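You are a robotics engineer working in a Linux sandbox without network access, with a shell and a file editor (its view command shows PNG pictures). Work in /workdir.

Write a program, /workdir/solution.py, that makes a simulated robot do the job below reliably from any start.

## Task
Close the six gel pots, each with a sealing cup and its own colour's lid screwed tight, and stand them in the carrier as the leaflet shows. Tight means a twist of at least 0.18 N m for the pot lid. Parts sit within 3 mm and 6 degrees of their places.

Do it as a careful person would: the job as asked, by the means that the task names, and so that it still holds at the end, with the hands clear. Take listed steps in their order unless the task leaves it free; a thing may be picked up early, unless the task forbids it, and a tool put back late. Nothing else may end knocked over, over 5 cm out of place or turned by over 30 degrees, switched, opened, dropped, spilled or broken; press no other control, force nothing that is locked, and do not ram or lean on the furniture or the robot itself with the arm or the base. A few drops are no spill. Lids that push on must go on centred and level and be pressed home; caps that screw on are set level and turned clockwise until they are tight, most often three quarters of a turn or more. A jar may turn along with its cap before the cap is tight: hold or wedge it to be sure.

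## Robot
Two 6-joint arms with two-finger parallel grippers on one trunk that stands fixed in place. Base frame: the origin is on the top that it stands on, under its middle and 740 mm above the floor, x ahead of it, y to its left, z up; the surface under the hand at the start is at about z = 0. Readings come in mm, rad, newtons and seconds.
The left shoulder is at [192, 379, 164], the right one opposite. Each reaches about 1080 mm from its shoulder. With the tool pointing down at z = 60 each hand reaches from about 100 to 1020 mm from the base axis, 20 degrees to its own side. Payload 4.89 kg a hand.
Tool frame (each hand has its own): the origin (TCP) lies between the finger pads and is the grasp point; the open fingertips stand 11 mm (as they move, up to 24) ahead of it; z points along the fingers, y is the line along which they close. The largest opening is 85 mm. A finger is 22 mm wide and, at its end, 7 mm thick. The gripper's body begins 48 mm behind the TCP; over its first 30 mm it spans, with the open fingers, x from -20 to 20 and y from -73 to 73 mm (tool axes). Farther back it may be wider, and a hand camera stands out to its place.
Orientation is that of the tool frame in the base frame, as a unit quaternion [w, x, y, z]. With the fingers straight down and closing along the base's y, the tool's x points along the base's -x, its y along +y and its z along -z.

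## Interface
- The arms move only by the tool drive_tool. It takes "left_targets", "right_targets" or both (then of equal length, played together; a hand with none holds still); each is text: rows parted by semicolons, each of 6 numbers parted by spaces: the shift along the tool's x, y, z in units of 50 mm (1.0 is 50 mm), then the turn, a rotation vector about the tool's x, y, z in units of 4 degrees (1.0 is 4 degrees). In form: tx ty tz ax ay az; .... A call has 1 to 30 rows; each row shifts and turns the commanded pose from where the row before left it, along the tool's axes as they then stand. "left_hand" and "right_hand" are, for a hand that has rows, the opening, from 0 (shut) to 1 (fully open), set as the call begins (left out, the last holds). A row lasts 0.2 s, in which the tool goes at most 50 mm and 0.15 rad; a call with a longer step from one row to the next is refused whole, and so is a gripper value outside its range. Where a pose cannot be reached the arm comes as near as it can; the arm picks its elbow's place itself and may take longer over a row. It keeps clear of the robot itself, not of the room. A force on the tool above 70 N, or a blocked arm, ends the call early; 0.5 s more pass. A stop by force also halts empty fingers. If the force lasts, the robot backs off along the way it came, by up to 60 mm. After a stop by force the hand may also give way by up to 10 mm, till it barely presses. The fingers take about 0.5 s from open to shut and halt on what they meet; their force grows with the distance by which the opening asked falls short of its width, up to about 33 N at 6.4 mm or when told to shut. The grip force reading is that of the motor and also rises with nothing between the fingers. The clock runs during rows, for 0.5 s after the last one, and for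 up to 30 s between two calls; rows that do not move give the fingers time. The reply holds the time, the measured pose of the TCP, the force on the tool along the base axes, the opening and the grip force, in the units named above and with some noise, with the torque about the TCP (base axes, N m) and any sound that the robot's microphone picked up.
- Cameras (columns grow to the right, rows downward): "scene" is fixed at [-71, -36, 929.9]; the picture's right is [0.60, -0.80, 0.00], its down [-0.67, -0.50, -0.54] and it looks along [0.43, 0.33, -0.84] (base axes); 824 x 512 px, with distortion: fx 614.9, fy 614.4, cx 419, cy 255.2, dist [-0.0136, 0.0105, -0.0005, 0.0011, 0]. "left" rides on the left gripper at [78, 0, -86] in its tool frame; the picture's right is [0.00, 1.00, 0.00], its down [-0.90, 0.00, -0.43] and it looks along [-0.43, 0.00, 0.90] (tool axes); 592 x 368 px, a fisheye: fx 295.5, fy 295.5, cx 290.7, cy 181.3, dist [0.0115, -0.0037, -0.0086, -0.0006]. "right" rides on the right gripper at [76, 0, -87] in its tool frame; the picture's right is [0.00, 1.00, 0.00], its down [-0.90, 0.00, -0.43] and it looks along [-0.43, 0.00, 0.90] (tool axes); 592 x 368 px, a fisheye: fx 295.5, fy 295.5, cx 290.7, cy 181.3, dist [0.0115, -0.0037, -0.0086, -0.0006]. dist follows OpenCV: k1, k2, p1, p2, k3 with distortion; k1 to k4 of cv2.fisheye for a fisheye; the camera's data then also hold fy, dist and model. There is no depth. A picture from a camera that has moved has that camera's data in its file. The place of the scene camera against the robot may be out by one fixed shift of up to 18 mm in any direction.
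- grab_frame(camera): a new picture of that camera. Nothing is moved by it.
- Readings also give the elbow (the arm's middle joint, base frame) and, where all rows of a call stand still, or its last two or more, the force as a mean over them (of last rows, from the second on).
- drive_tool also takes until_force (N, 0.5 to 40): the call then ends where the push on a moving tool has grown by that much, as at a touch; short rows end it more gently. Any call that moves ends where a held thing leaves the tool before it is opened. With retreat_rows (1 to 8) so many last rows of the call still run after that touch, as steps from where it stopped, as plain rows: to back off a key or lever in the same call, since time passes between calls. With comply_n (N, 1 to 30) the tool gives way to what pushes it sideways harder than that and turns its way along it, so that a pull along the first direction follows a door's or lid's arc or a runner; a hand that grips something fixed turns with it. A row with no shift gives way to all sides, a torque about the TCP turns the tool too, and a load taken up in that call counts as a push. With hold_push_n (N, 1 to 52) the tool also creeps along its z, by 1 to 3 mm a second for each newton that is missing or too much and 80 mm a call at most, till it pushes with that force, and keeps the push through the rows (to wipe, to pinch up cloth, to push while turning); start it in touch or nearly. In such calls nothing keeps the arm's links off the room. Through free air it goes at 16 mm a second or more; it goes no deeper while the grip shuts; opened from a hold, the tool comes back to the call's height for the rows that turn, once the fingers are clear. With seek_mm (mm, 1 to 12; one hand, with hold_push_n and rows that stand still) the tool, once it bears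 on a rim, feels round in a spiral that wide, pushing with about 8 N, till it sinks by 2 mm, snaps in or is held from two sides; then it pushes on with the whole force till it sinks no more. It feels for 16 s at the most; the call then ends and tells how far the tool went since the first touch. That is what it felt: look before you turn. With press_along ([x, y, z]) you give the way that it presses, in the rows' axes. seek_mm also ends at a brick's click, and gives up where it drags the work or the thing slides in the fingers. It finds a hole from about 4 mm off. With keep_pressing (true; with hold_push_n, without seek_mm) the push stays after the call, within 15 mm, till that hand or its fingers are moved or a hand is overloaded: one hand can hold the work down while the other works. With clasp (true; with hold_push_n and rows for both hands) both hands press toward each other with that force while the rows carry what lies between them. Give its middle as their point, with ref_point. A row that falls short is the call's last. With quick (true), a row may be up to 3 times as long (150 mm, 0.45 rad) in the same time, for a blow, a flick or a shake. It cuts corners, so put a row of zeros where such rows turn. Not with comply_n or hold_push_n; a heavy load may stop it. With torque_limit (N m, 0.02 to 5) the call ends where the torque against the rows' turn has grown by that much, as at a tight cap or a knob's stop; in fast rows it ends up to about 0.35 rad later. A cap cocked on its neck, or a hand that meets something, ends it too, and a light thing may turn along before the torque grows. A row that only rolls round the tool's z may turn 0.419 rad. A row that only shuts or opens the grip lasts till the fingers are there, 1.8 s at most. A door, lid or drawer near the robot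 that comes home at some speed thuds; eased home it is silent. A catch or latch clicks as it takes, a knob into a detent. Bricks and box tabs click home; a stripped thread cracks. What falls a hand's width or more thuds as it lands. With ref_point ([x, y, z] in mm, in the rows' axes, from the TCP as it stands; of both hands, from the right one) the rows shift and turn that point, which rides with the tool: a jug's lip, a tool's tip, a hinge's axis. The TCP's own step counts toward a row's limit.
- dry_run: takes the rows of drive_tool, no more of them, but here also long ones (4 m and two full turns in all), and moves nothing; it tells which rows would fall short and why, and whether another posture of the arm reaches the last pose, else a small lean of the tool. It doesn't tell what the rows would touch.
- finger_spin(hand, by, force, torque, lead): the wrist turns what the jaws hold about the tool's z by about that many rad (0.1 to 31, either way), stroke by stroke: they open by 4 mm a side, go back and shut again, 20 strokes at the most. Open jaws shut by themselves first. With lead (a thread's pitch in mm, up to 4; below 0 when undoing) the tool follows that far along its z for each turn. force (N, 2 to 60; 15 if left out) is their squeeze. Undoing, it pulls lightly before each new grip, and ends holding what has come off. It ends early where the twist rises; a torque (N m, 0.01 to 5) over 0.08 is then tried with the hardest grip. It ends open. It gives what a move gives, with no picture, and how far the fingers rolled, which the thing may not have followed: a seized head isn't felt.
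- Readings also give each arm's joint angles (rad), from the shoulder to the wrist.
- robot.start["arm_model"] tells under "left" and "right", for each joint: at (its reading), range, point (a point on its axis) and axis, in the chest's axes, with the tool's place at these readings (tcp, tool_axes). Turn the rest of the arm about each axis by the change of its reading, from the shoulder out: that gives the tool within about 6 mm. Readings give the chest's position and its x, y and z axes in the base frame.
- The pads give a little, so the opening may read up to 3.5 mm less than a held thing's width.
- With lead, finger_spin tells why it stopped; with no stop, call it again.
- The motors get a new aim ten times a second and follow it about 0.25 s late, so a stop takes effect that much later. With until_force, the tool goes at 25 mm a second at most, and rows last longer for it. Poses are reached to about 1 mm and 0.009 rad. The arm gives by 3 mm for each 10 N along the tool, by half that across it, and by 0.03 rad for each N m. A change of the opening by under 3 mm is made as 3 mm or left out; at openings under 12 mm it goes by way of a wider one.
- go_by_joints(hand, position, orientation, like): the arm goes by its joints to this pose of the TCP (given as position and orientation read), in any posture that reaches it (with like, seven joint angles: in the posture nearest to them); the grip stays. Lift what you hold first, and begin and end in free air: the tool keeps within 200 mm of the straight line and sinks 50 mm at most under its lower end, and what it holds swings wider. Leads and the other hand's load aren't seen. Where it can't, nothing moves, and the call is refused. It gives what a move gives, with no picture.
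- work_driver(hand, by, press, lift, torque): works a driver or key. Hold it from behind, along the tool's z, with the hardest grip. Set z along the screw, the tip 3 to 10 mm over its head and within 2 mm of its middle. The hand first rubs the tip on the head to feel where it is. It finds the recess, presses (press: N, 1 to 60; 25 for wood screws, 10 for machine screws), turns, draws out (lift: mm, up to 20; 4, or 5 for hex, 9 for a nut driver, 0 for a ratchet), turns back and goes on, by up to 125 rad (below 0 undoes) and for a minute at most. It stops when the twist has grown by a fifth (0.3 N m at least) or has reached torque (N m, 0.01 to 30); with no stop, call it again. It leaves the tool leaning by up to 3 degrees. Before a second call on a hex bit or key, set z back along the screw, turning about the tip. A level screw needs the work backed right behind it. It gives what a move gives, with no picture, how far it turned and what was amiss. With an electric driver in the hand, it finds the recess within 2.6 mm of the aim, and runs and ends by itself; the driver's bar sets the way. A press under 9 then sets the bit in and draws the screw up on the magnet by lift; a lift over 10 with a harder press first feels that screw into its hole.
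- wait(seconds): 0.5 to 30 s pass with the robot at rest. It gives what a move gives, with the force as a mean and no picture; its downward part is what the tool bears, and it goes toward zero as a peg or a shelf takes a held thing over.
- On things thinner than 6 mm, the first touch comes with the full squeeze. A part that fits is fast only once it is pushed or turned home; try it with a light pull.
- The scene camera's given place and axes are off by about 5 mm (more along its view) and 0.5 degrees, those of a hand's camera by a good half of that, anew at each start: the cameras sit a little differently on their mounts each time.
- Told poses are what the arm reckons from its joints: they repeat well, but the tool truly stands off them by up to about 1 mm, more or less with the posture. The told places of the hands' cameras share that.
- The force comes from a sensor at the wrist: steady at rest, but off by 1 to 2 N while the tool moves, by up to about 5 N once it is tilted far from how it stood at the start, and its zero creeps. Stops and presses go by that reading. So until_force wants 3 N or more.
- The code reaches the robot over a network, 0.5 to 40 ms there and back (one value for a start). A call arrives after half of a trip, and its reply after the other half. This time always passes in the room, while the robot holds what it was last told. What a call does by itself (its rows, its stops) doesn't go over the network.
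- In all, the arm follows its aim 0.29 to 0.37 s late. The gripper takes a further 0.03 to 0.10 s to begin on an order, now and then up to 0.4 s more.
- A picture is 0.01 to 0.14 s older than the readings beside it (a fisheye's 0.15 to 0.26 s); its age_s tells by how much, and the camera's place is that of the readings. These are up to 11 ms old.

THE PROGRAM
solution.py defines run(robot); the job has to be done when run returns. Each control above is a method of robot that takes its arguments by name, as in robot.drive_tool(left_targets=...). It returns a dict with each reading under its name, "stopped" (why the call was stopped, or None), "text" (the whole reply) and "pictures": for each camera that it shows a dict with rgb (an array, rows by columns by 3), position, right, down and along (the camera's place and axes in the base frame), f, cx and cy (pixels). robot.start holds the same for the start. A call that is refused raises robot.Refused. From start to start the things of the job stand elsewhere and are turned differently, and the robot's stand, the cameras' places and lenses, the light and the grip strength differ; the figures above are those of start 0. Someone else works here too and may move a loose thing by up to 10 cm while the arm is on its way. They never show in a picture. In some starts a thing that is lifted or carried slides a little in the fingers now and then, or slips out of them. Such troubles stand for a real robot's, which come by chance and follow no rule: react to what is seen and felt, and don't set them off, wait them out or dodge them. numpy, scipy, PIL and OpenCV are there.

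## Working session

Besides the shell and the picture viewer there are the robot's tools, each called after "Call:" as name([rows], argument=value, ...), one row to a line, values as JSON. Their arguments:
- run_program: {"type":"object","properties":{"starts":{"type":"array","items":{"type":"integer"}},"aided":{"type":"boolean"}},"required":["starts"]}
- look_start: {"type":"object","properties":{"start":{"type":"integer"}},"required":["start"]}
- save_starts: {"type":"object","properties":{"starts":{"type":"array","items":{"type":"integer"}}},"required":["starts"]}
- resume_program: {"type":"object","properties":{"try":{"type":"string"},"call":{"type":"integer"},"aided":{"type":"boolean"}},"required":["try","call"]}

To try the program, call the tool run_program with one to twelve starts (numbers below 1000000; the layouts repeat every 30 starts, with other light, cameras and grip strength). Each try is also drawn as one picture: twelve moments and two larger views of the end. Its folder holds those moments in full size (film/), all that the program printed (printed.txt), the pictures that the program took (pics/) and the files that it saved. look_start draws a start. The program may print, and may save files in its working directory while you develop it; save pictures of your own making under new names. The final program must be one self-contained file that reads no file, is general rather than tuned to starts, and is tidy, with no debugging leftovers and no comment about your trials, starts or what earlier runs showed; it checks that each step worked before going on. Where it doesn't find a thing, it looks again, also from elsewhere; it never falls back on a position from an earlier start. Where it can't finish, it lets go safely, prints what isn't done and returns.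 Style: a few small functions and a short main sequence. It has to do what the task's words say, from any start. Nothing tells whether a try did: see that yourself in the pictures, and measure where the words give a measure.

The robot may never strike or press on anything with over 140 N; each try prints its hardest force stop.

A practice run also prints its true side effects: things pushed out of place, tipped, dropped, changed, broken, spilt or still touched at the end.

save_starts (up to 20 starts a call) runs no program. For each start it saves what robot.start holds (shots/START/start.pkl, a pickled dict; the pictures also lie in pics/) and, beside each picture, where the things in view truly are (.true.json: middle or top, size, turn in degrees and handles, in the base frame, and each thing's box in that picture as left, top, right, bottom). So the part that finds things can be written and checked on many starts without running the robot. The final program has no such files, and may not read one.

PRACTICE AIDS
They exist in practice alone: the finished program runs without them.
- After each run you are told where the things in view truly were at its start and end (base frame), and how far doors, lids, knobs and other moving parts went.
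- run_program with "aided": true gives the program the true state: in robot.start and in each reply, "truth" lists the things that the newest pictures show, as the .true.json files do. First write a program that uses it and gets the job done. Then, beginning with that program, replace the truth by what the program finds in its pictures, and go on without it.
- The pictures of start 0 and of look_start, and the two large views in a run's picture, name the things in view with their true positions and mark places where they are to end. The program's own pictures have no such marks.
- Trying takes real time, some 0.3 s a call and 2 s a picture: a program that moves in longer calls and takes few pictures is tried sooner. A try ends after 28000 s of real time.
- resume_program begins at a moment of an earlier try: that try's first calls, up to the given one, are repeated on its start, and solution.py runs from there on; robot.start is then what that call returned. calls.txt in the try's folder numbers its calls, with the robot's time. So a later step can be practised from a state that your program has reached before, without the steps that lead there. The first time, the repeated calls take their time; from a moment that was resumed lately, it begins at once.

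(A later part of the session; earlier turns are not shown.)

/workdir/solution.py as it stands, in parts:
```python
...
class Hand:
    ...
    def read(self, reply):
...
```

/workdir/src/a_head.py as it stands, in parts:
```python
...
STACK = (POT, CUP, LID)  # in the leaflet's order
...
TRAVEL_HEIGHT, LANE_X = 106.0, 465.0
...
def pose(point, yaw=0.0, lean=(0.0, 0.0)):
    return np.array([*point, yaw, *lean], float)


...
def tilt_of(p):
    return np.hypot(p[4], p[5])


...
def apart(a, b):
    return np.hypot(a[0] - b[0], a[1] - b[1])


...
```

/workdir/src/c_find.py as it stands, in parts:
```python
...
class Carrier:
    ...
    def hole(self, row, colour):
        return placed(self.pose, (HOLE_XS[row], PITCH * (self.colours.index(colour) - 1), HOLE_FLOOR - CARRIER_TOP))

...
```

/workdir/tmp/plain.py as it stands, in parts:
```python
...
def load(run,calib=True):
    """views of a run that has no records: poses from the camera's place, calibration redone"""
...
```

View /workdir/tmp/holes512.png

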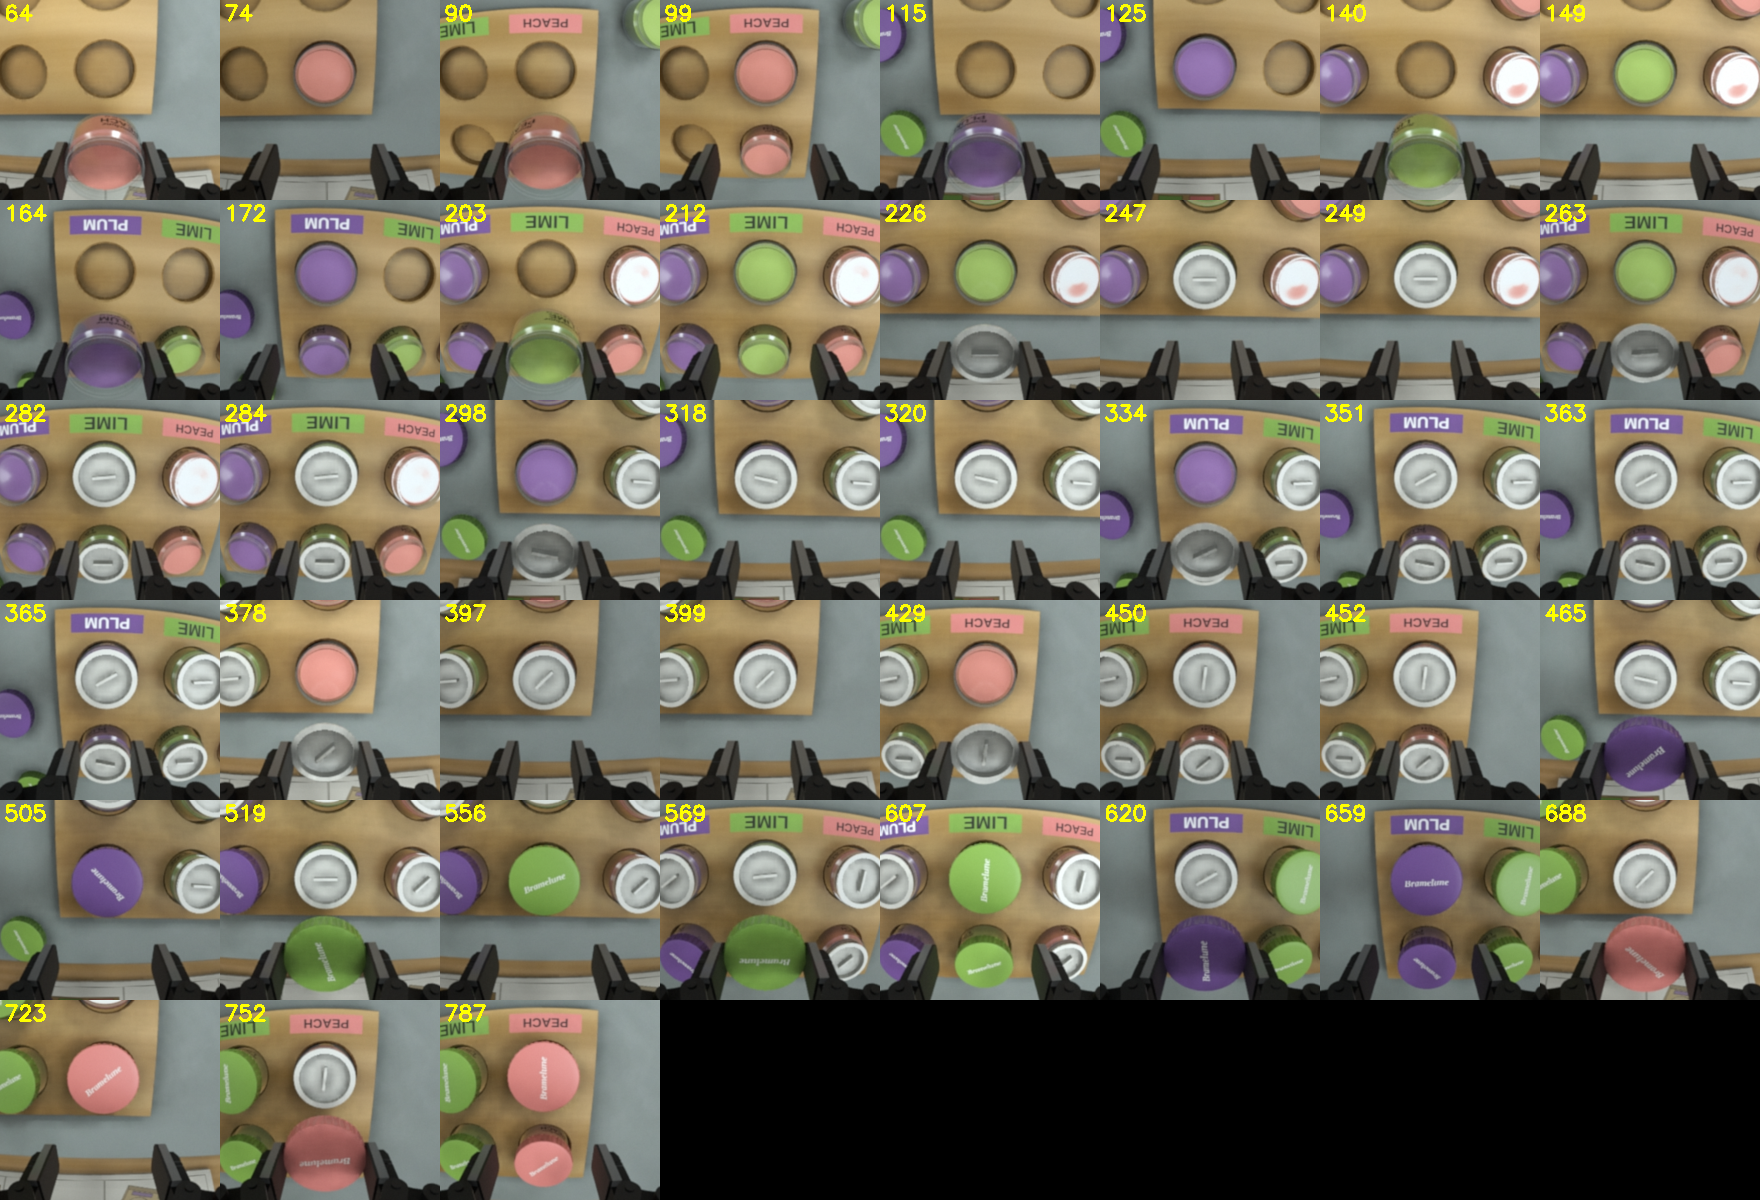

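```bash
cd /workdir && cat > tmp/regrasp33.py <<'EOF'
import sys,glob,json,os
sys.path.insert(0,'/workdir'); sys.path.insert(0,'/workdir/tmp')
from plain import *
# every step that took more than one grasp: where the hand went
for d in sorted(glob.glob('runs/033_*')):
    run=os.path.basename(d)
    cam,views,car=load(run)
    steps,cur,prev=[],[],''
    for n,v in list(views.items())[12:]:
        z=v.pose[2]
        overhole=any(apart(v.pose,car.hole(r,c)+(42,0,0))<9 for r in (0,1) for c in car.colours) and abs(z-TRAVEL_HEIGHT)<3
        k='h' if overhole else 'v' if z>120 else 'g'
        if prev=='h' and k=='v': steps.append(cur); cur=[]
        cur.append((k,n,v.pose)); prev=k
    steps.append(cur)
    for i,s in enumerate(steps):
        ks=''.join(k for k,_,_ in s)
        if ks.rstrip('h')!='vvg':
            print(run[-3:],STACK[min(i//6,2)].name,ks,'first pic',s[0][1],' '.join(f'#{n}({p[0]:.0f},{p[1]:.0f},{p[2]:.0f} lean{np.degrees(tilt_of(p)):.0f})' for k,n,p in s if k=='g'))
EOF
timeout 550 python tmp/regrasp33.py
```

```text
510 cup vvgvvghhh first pic 296 #301(237,482,83 lean14) #317(339,510,84 lean0)
510 cup vvgvvghhh first pic 348 #353(231,568,84 lean14) #369(341,599,84 lean0)
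510 cup vvgvvghhh first pic 400 #406(290,-76,81 lean0) #422(336,481,85 lean0)
510 lid vvggh first pic 658 #663(374,-21,81 lean0) #670(379,380,103 lean0)
510 lid vvgvvghh first pic 710 #715(528,15,80 lean0) #731(458,44,82 lean0)
511 cup vvgvvghhh first pic 294 #301(229,508,83 lean14) #317(342,480,84 lean0)
511 cup vvgvvghhh first pic 383 #389(224,606,83 lean14) #404(342,598,83 lean0)
511 lid vvgvvghh first pic 690 #695(532,3,81 lean0) #711(460,29,82 lean0)
512 pot vvgvvvvghh first pic 35 #41(377,482,93 lean0) #56(452,482,93 lean0)
512 pot vvgvvghh first pic 175 #180(299,475,92 lean14) #197(344,480,94 lean0)
512 cup vvgvvghhh first pic 401 #407(226,549,84 lean14) #422(342,571,84 lean0)
512 lid vvgvvghh first pic 661 #666(445,-68,80 lean0) #681(430,1,81 lean0)
512 lid vvgvvghh first pic 725 #730(299,-78,79 lean0) #745(340,3,81 lean0)
513 cup vvgvvvvgvvghhh first pic 183 #189(229,159,85 lean0) #206(286,102,84 lean0) #219(285,102,84 lean0)
513 cup vvgvvghhh first pic 325 #331(253,443,84 lean14) #347(339,480,84 lean0)
513 cup vvgvvghhh first pic 378 #384(242,567,83 lean14) #400(338,599,85 lean0)
513 cup vvgvvghhh first pic 430 #435(267,669,82 lean0) #451(337,600,84 lean0)
514 pot vvgvvgvvvghh first pic 136 #141(600,536,85 lean0) #153(600,536,85 lean0) #169(595,531,85 lean0)
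514 cup vvgvvghhh first pic 357 #362(309,473,83 lean14) #378(343,494,84 lean0)
514 cup vvgvvghhh first pic 410 #415(225,577,83 lean14) #431(339,600,84 lean0)
514 lid vvgvvvvghh first pic 713 #718(293,-81,80 lean0) #735(289,-123,74 lean0)
515 pot vvgvvghh first pic 159 #164(543,620,89 lean0) #181(462,600,93 lean0)
515 cup vvgvvghhh first pic 342 #349(223,483,79 lean25) #365(337,510,85 lean0)
515 cup vvgvvghhh first pic 397 #402(225,565,82 lean14) #418(341,601,85 lean0)
515 lid vvgvvgvvghh first pic 597 #602(471,-72,81 lean1) #614(534,28,80 lean0) #630(462,15,82 lean0)
515 lid vvgvvghh first pic 675 #680(348,-66,82 lean0) #696(343,1,81 lean0)
515 lid vvvvghh first pic 742 #751(482,-134,74 lean0)
516 cup vvgvvghhh first pic 332 #338(229,538,83 lean14) #354(342,569,84 lean0)
516 cup vvgvvghhh first pic 386 #392(287,664,81 lean0) #407(342,600,85 lean0)
516 lid vvgvvghh first pic 692 #697(528,-19,81 lean0) #713(463,14,81 lean0)
517 pot vvgvvvghh first pic 159 #164(531,702,85 lean0) #180(532,708,86 lean0)
517 cup vvgvvghhh first pic 308 #313(309,473,83 lean14) #329(342,494,85 lean0)
517 cup vvgvvghhh first pic 397 #407(229,487,79 lean25) #423(341,512,85 lean0)
518 pot vvgvvghh first pic 159 #165(534,572,92 lean0) #182(462,599,93 lean0)
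518 cup vvgvvghhh first pic 346 #357(232,454,80 lean25) #372(340,479,84 lean0)
518 cup vvgvvghhh first pic 402 #407(219,575,83 lean14) #423(341,599,84 lean0)
518 lid vvgvvghh first pic 707 #712(268,-81,81 lean0) #727(341,-4,82 lean0)
519 pot vvgvvvvvghh first pic 87 #92(452,548,93 lean0) #116(471,497,93 lean0)
519 pot vvgvvghh first pic 182 #187(540,556,91 lean0) #204(461,582,93 lean0)
519 cup vvgvvvvghhh first pic 260 #266(252,22,84 lean0) #283(315,12,83 lean0)
519 cup vvgvvghhh first pic 350 #355(266,487,83 lean14) #371(342,524,84 lean0)
519 cup vvgvvghhh first pic 401 #406(237,593,83 lean14) #422(342,599,84 lean0)
519 cup vvgvvghhh first pic 452 #457(264,-67,82 lean1) #473(342,480,84 lean0)
519 lid vvgvvghh first pic 756 #761(535,3,80 lean0) #777(461,42,82 lean0)
520 pot vvgvvghh first pic 160 #166(534,474,91 lean0) #183(462,500,93 lean0)
520 cup vvgvvghhh first pic 348 #353(243,398,83 lean14) #369(343,426,85 lean0)
520 cup vvgvvghhh first pic 401 #406(246,548,83 lean14) #422(342,502,85 lean0)
520 lid vvgvvghh first pic 708 #713(530,-77,80 lean0) #729(459,-40,81 lean0)
521 pot vvgvvghh first pic 160 #166(536,594,91 lean0) #183(467,599,93 lean0)
521 cup vvgvvghhh first pic 312 #318(307,474,83 lean14) #334(344,497,85 lean0)
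521 cup vvgvvghhh first pic 363 #368(243,473,82 lean14) #384(344,496,84 lean0)
521 cup vvgvvghhh first pic 414 #419(236,581,83 lean14) #435(344,603,84 lean0)
521 lid vvgvvghh first pic 715 #720(291,-75,80 lean0) #736(337,2,82 lean0)
```

```bash
cd /workdir && cat > tmp/odd33.py <<'EOF'
import glob,os,cv2,numpy as np
cases=[(512,35,58),(513,183,221),(514,136,171),(514,713,737),(515,597,604),(515,742,753),(517,159,182),(519,87,118),(519,260,285)]
rows=[]
for s,a,b in cases:
    fs=sorted((int(os.path.basename(f).split('_')[0]),f) for f in glob.glob(f'runs/033_start{s}/pics/*_left.png'))
    t=[]
    for n,f in fs:
        if a<=n<=b:
            im=cv2.resize(cv2.imread(f)[:330,100:490],(195,165)); cv2.putText(im,f'{s}#{n}',(3,16),0,.55,(0,255,255),2); t.append(im)
    t=t[:10]+[t[0]*0]*(10-len(t)); rows.append(np.hstack(t))
cv2.imwrite('tmp/odd33.png',np.vstack(rows))
EOF
python tmp/odd33.py; for x in "512 34 52" "513 172 205" "514 124 158" "514 660 682" "515 552 566" "517 145 168" "519 78 108" "519 238 262"; do set -- $x; echo "== $1"; sed -n "$2,$3p" runs/033_start$1/calls.txt | awk '{printf "%s:%s%s ", $1, $2, substr($4,1,2)} END{print ""}'; done
```

```text
== 512
34:57.8dr 35:59.5dr 36:62.1dr 37:62.1gr 38:64.0dr 39:64.0gr 40:66.8dr 41:66.8gr 42:68.7dr 43:68.7gr 44:69.6dr 45:71.6dr 46:71.6gr 47:74.7dr 48:76.3dr 49:78.0dr 50:79.7dr 51:81.5dr 52:81.5gr 
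== 513
172:259.6gr 173:260.2dr 174:262.3dr 175:262.3gr 176:265.3dr 177:266.8dr 178:267.9dr 179:269.4dr 180:271.1dr 181:273.0dr 182:273.0gr 183:275.0dr 184:275.0gr 185:275.5dr 186:278.2dr 187:278.2gr 188:281.2dr 189:282.9dr 190:284.2dr 191:285.9dr 192:288.6dr 193:288.6gr 194:290.3dr 195:291.4dr 196:292.5dr 197:295.0dr 198:296.1dr 199:297.4dr 200:298.6dr 201:299.7dr 202:301.7dr 203:303.0dr 204:304.3dr 205:305.6dr 
== 514
124:183.3gr 125:183.9dr 126:186.5dr 127:186.5gr 128:189.4dr 129:190.8dr 130:192.4dr 131:193.7dr 132:194.9dr 133:196.5dr 134:199.1dr 135:199.1gr 136:201.0dr 137:201.0gr 138:202.6dr 139:202.6gr 140:203.4dr 141:206.0dr 142:206.0gr 143:208.9dr 144:210.6dr 145:212.2dr 146:213.8dr 147:217.0dr 148:217.0gr 149:218.5dr 150:219.5dr 151:220.5dr 152:223.2dr 153:224.2dr 154:225.8dr 155:227.4dr 156:227.4gr 157:231.3dr 158:231.3gr 
== 514
660:990.3dr 661:994.1dr 662:994.1gr 663:997.1dr 664:998.7dr 665:999.9dr 666:1001.1dr 667:1002.7dr 668:1006.3dr 669:1006.3gr 670:1008.1dr 671:1008.2gr 672:1010.0dr 673:1010.1gr 674:1011.9dr 675:1011.9gr 676:1012.3dr 677:1014.3dr 678:1014.3gr 679:1017.2dr 680:1018.8dr 681:1020.4dr 682:1022.0dr 
== 515
552:800.4dr 553:801.8dr 554:803.4dr 555:804.6dr 556:806.2dr 557:810.4dr 558:810.4gr 559:812.3dr 560:812.3gr 561:812.8dr 562:814.6dr 563:814.6gr 564:817.5dr 565:819.1dr 566:820.8dr 
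== 517
145:216.7dr 146:216.7gr 147:218.5dr 148:218.5gr 149:220.2dr 150:220.2gr 151:220.9dr 152:222.7dr 153:222.7gr 154:225.8dr 155:227.3dr 156:229.0dr 157:230.6dr 158:234.9dr 159:234.9gr 160:236.4dr 161:237.4dr 162:238.5dr 163:241.4dr 164:242.4dr 165:244.1dr 166:245.7dr 167:245.7gr 168:248.2dr 
== 519
78:126.4dr 79:128.1dr 80:129.6dr 81:130.9dr 82:132.6dr 83:134.5dr 84:134.5gr 85:136.4dr 86:136.4gr 87:138.3dr 88:138.4gr 89:141.5dr 90:141.5gr 91:143.4dr 92:143.5gr 93:144.3dr 94:146.4dr 95:146.4gr 96:149.5dr 97:151.2dr 98:152.9dr 99:154.6dr 100:157.7dr 101:157.7gr 102:159.3dr 103:160.4dr 104:161.5dr 105:164.4dr 106:165.5dr 107:167.2dr 108:168.8dr 
== 519
238:352.5dr 239:352.6gr 240:354.9dr 241:355.0gr 242:356.9dr 243:356.9gr 244:357.5dr 245:359.6dr 246:359.6gr 247:362.6dr 248:364.1dr 249:365.2dr 250:366.9dr 251:369.9dr 252:370.0gr 253:371.6dr 254:372.6dr 255:373.7dr 256:375.9dr 257:377.0dr 258:378.2dr 259:379.4dr 260:380.4dr 261:382.1dr 262:383.4dr 
```

View /workdir/tmp/odd33.png

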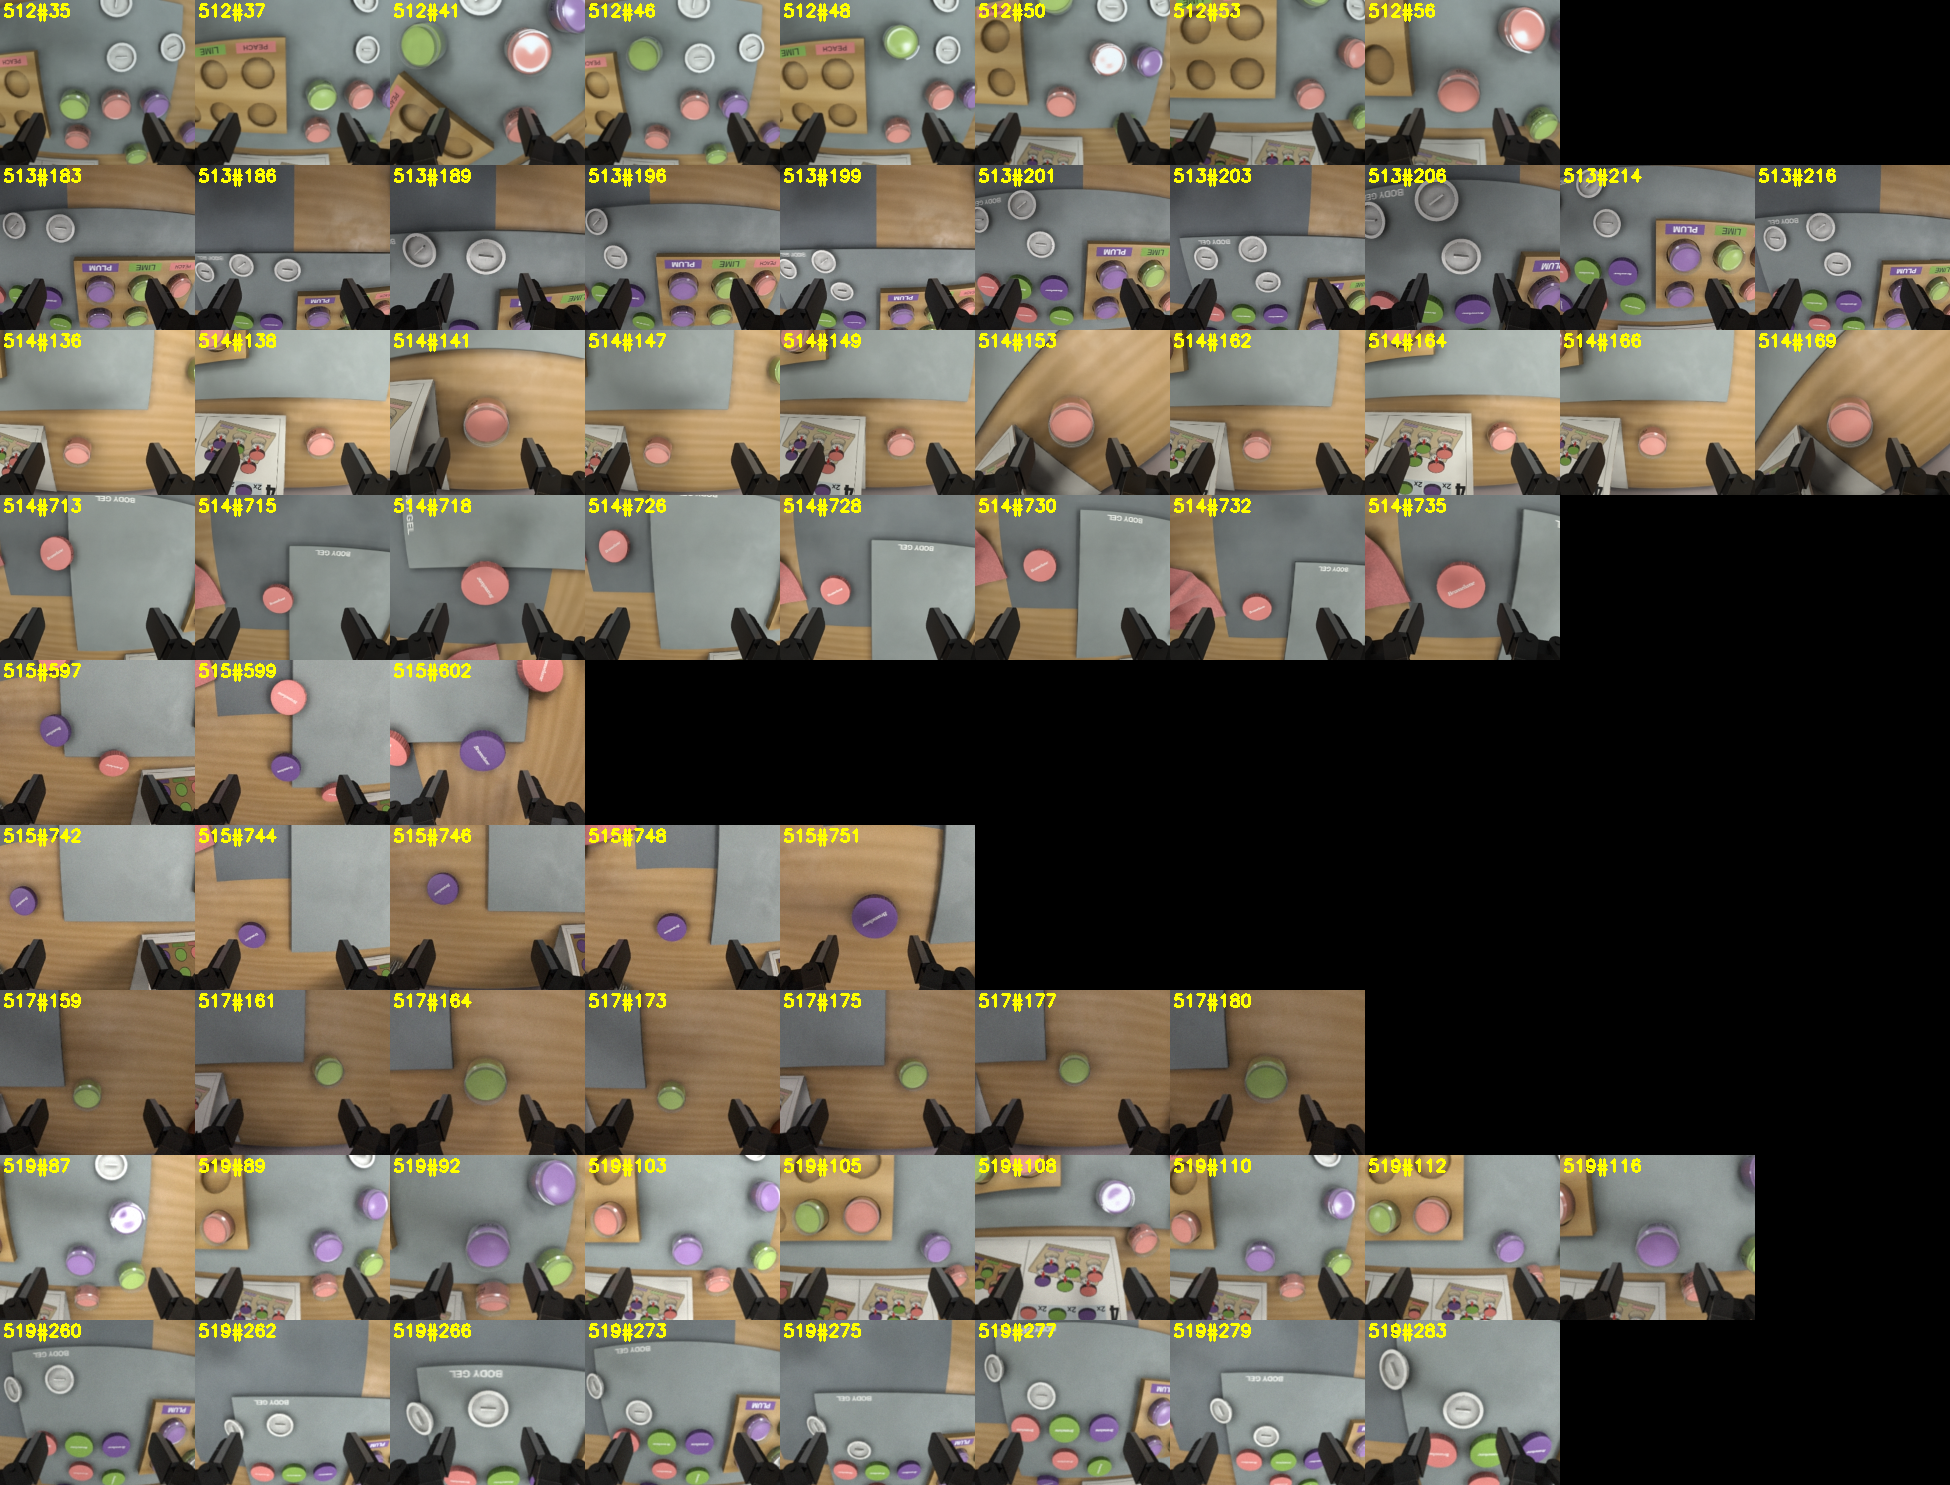

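```bash
cd /workdir && cmp solution.py runs/033_start521/solution.py && echo "identical to the tried file"; grep -nE 'DEBUG|truth|open\(|pickle|imwrite|imread|sleep|log\(' solution.py; awk 'length>120' solution.py | wc -l; python -c "import ast;ast.parse(open('solution.py').read());print('parses')"
```

```text
identical to the tried file
334:            layers += [np.log(rgb.min(2) + 10), *np.moveaxis(rgb, 2, 0)]
0
parses
```

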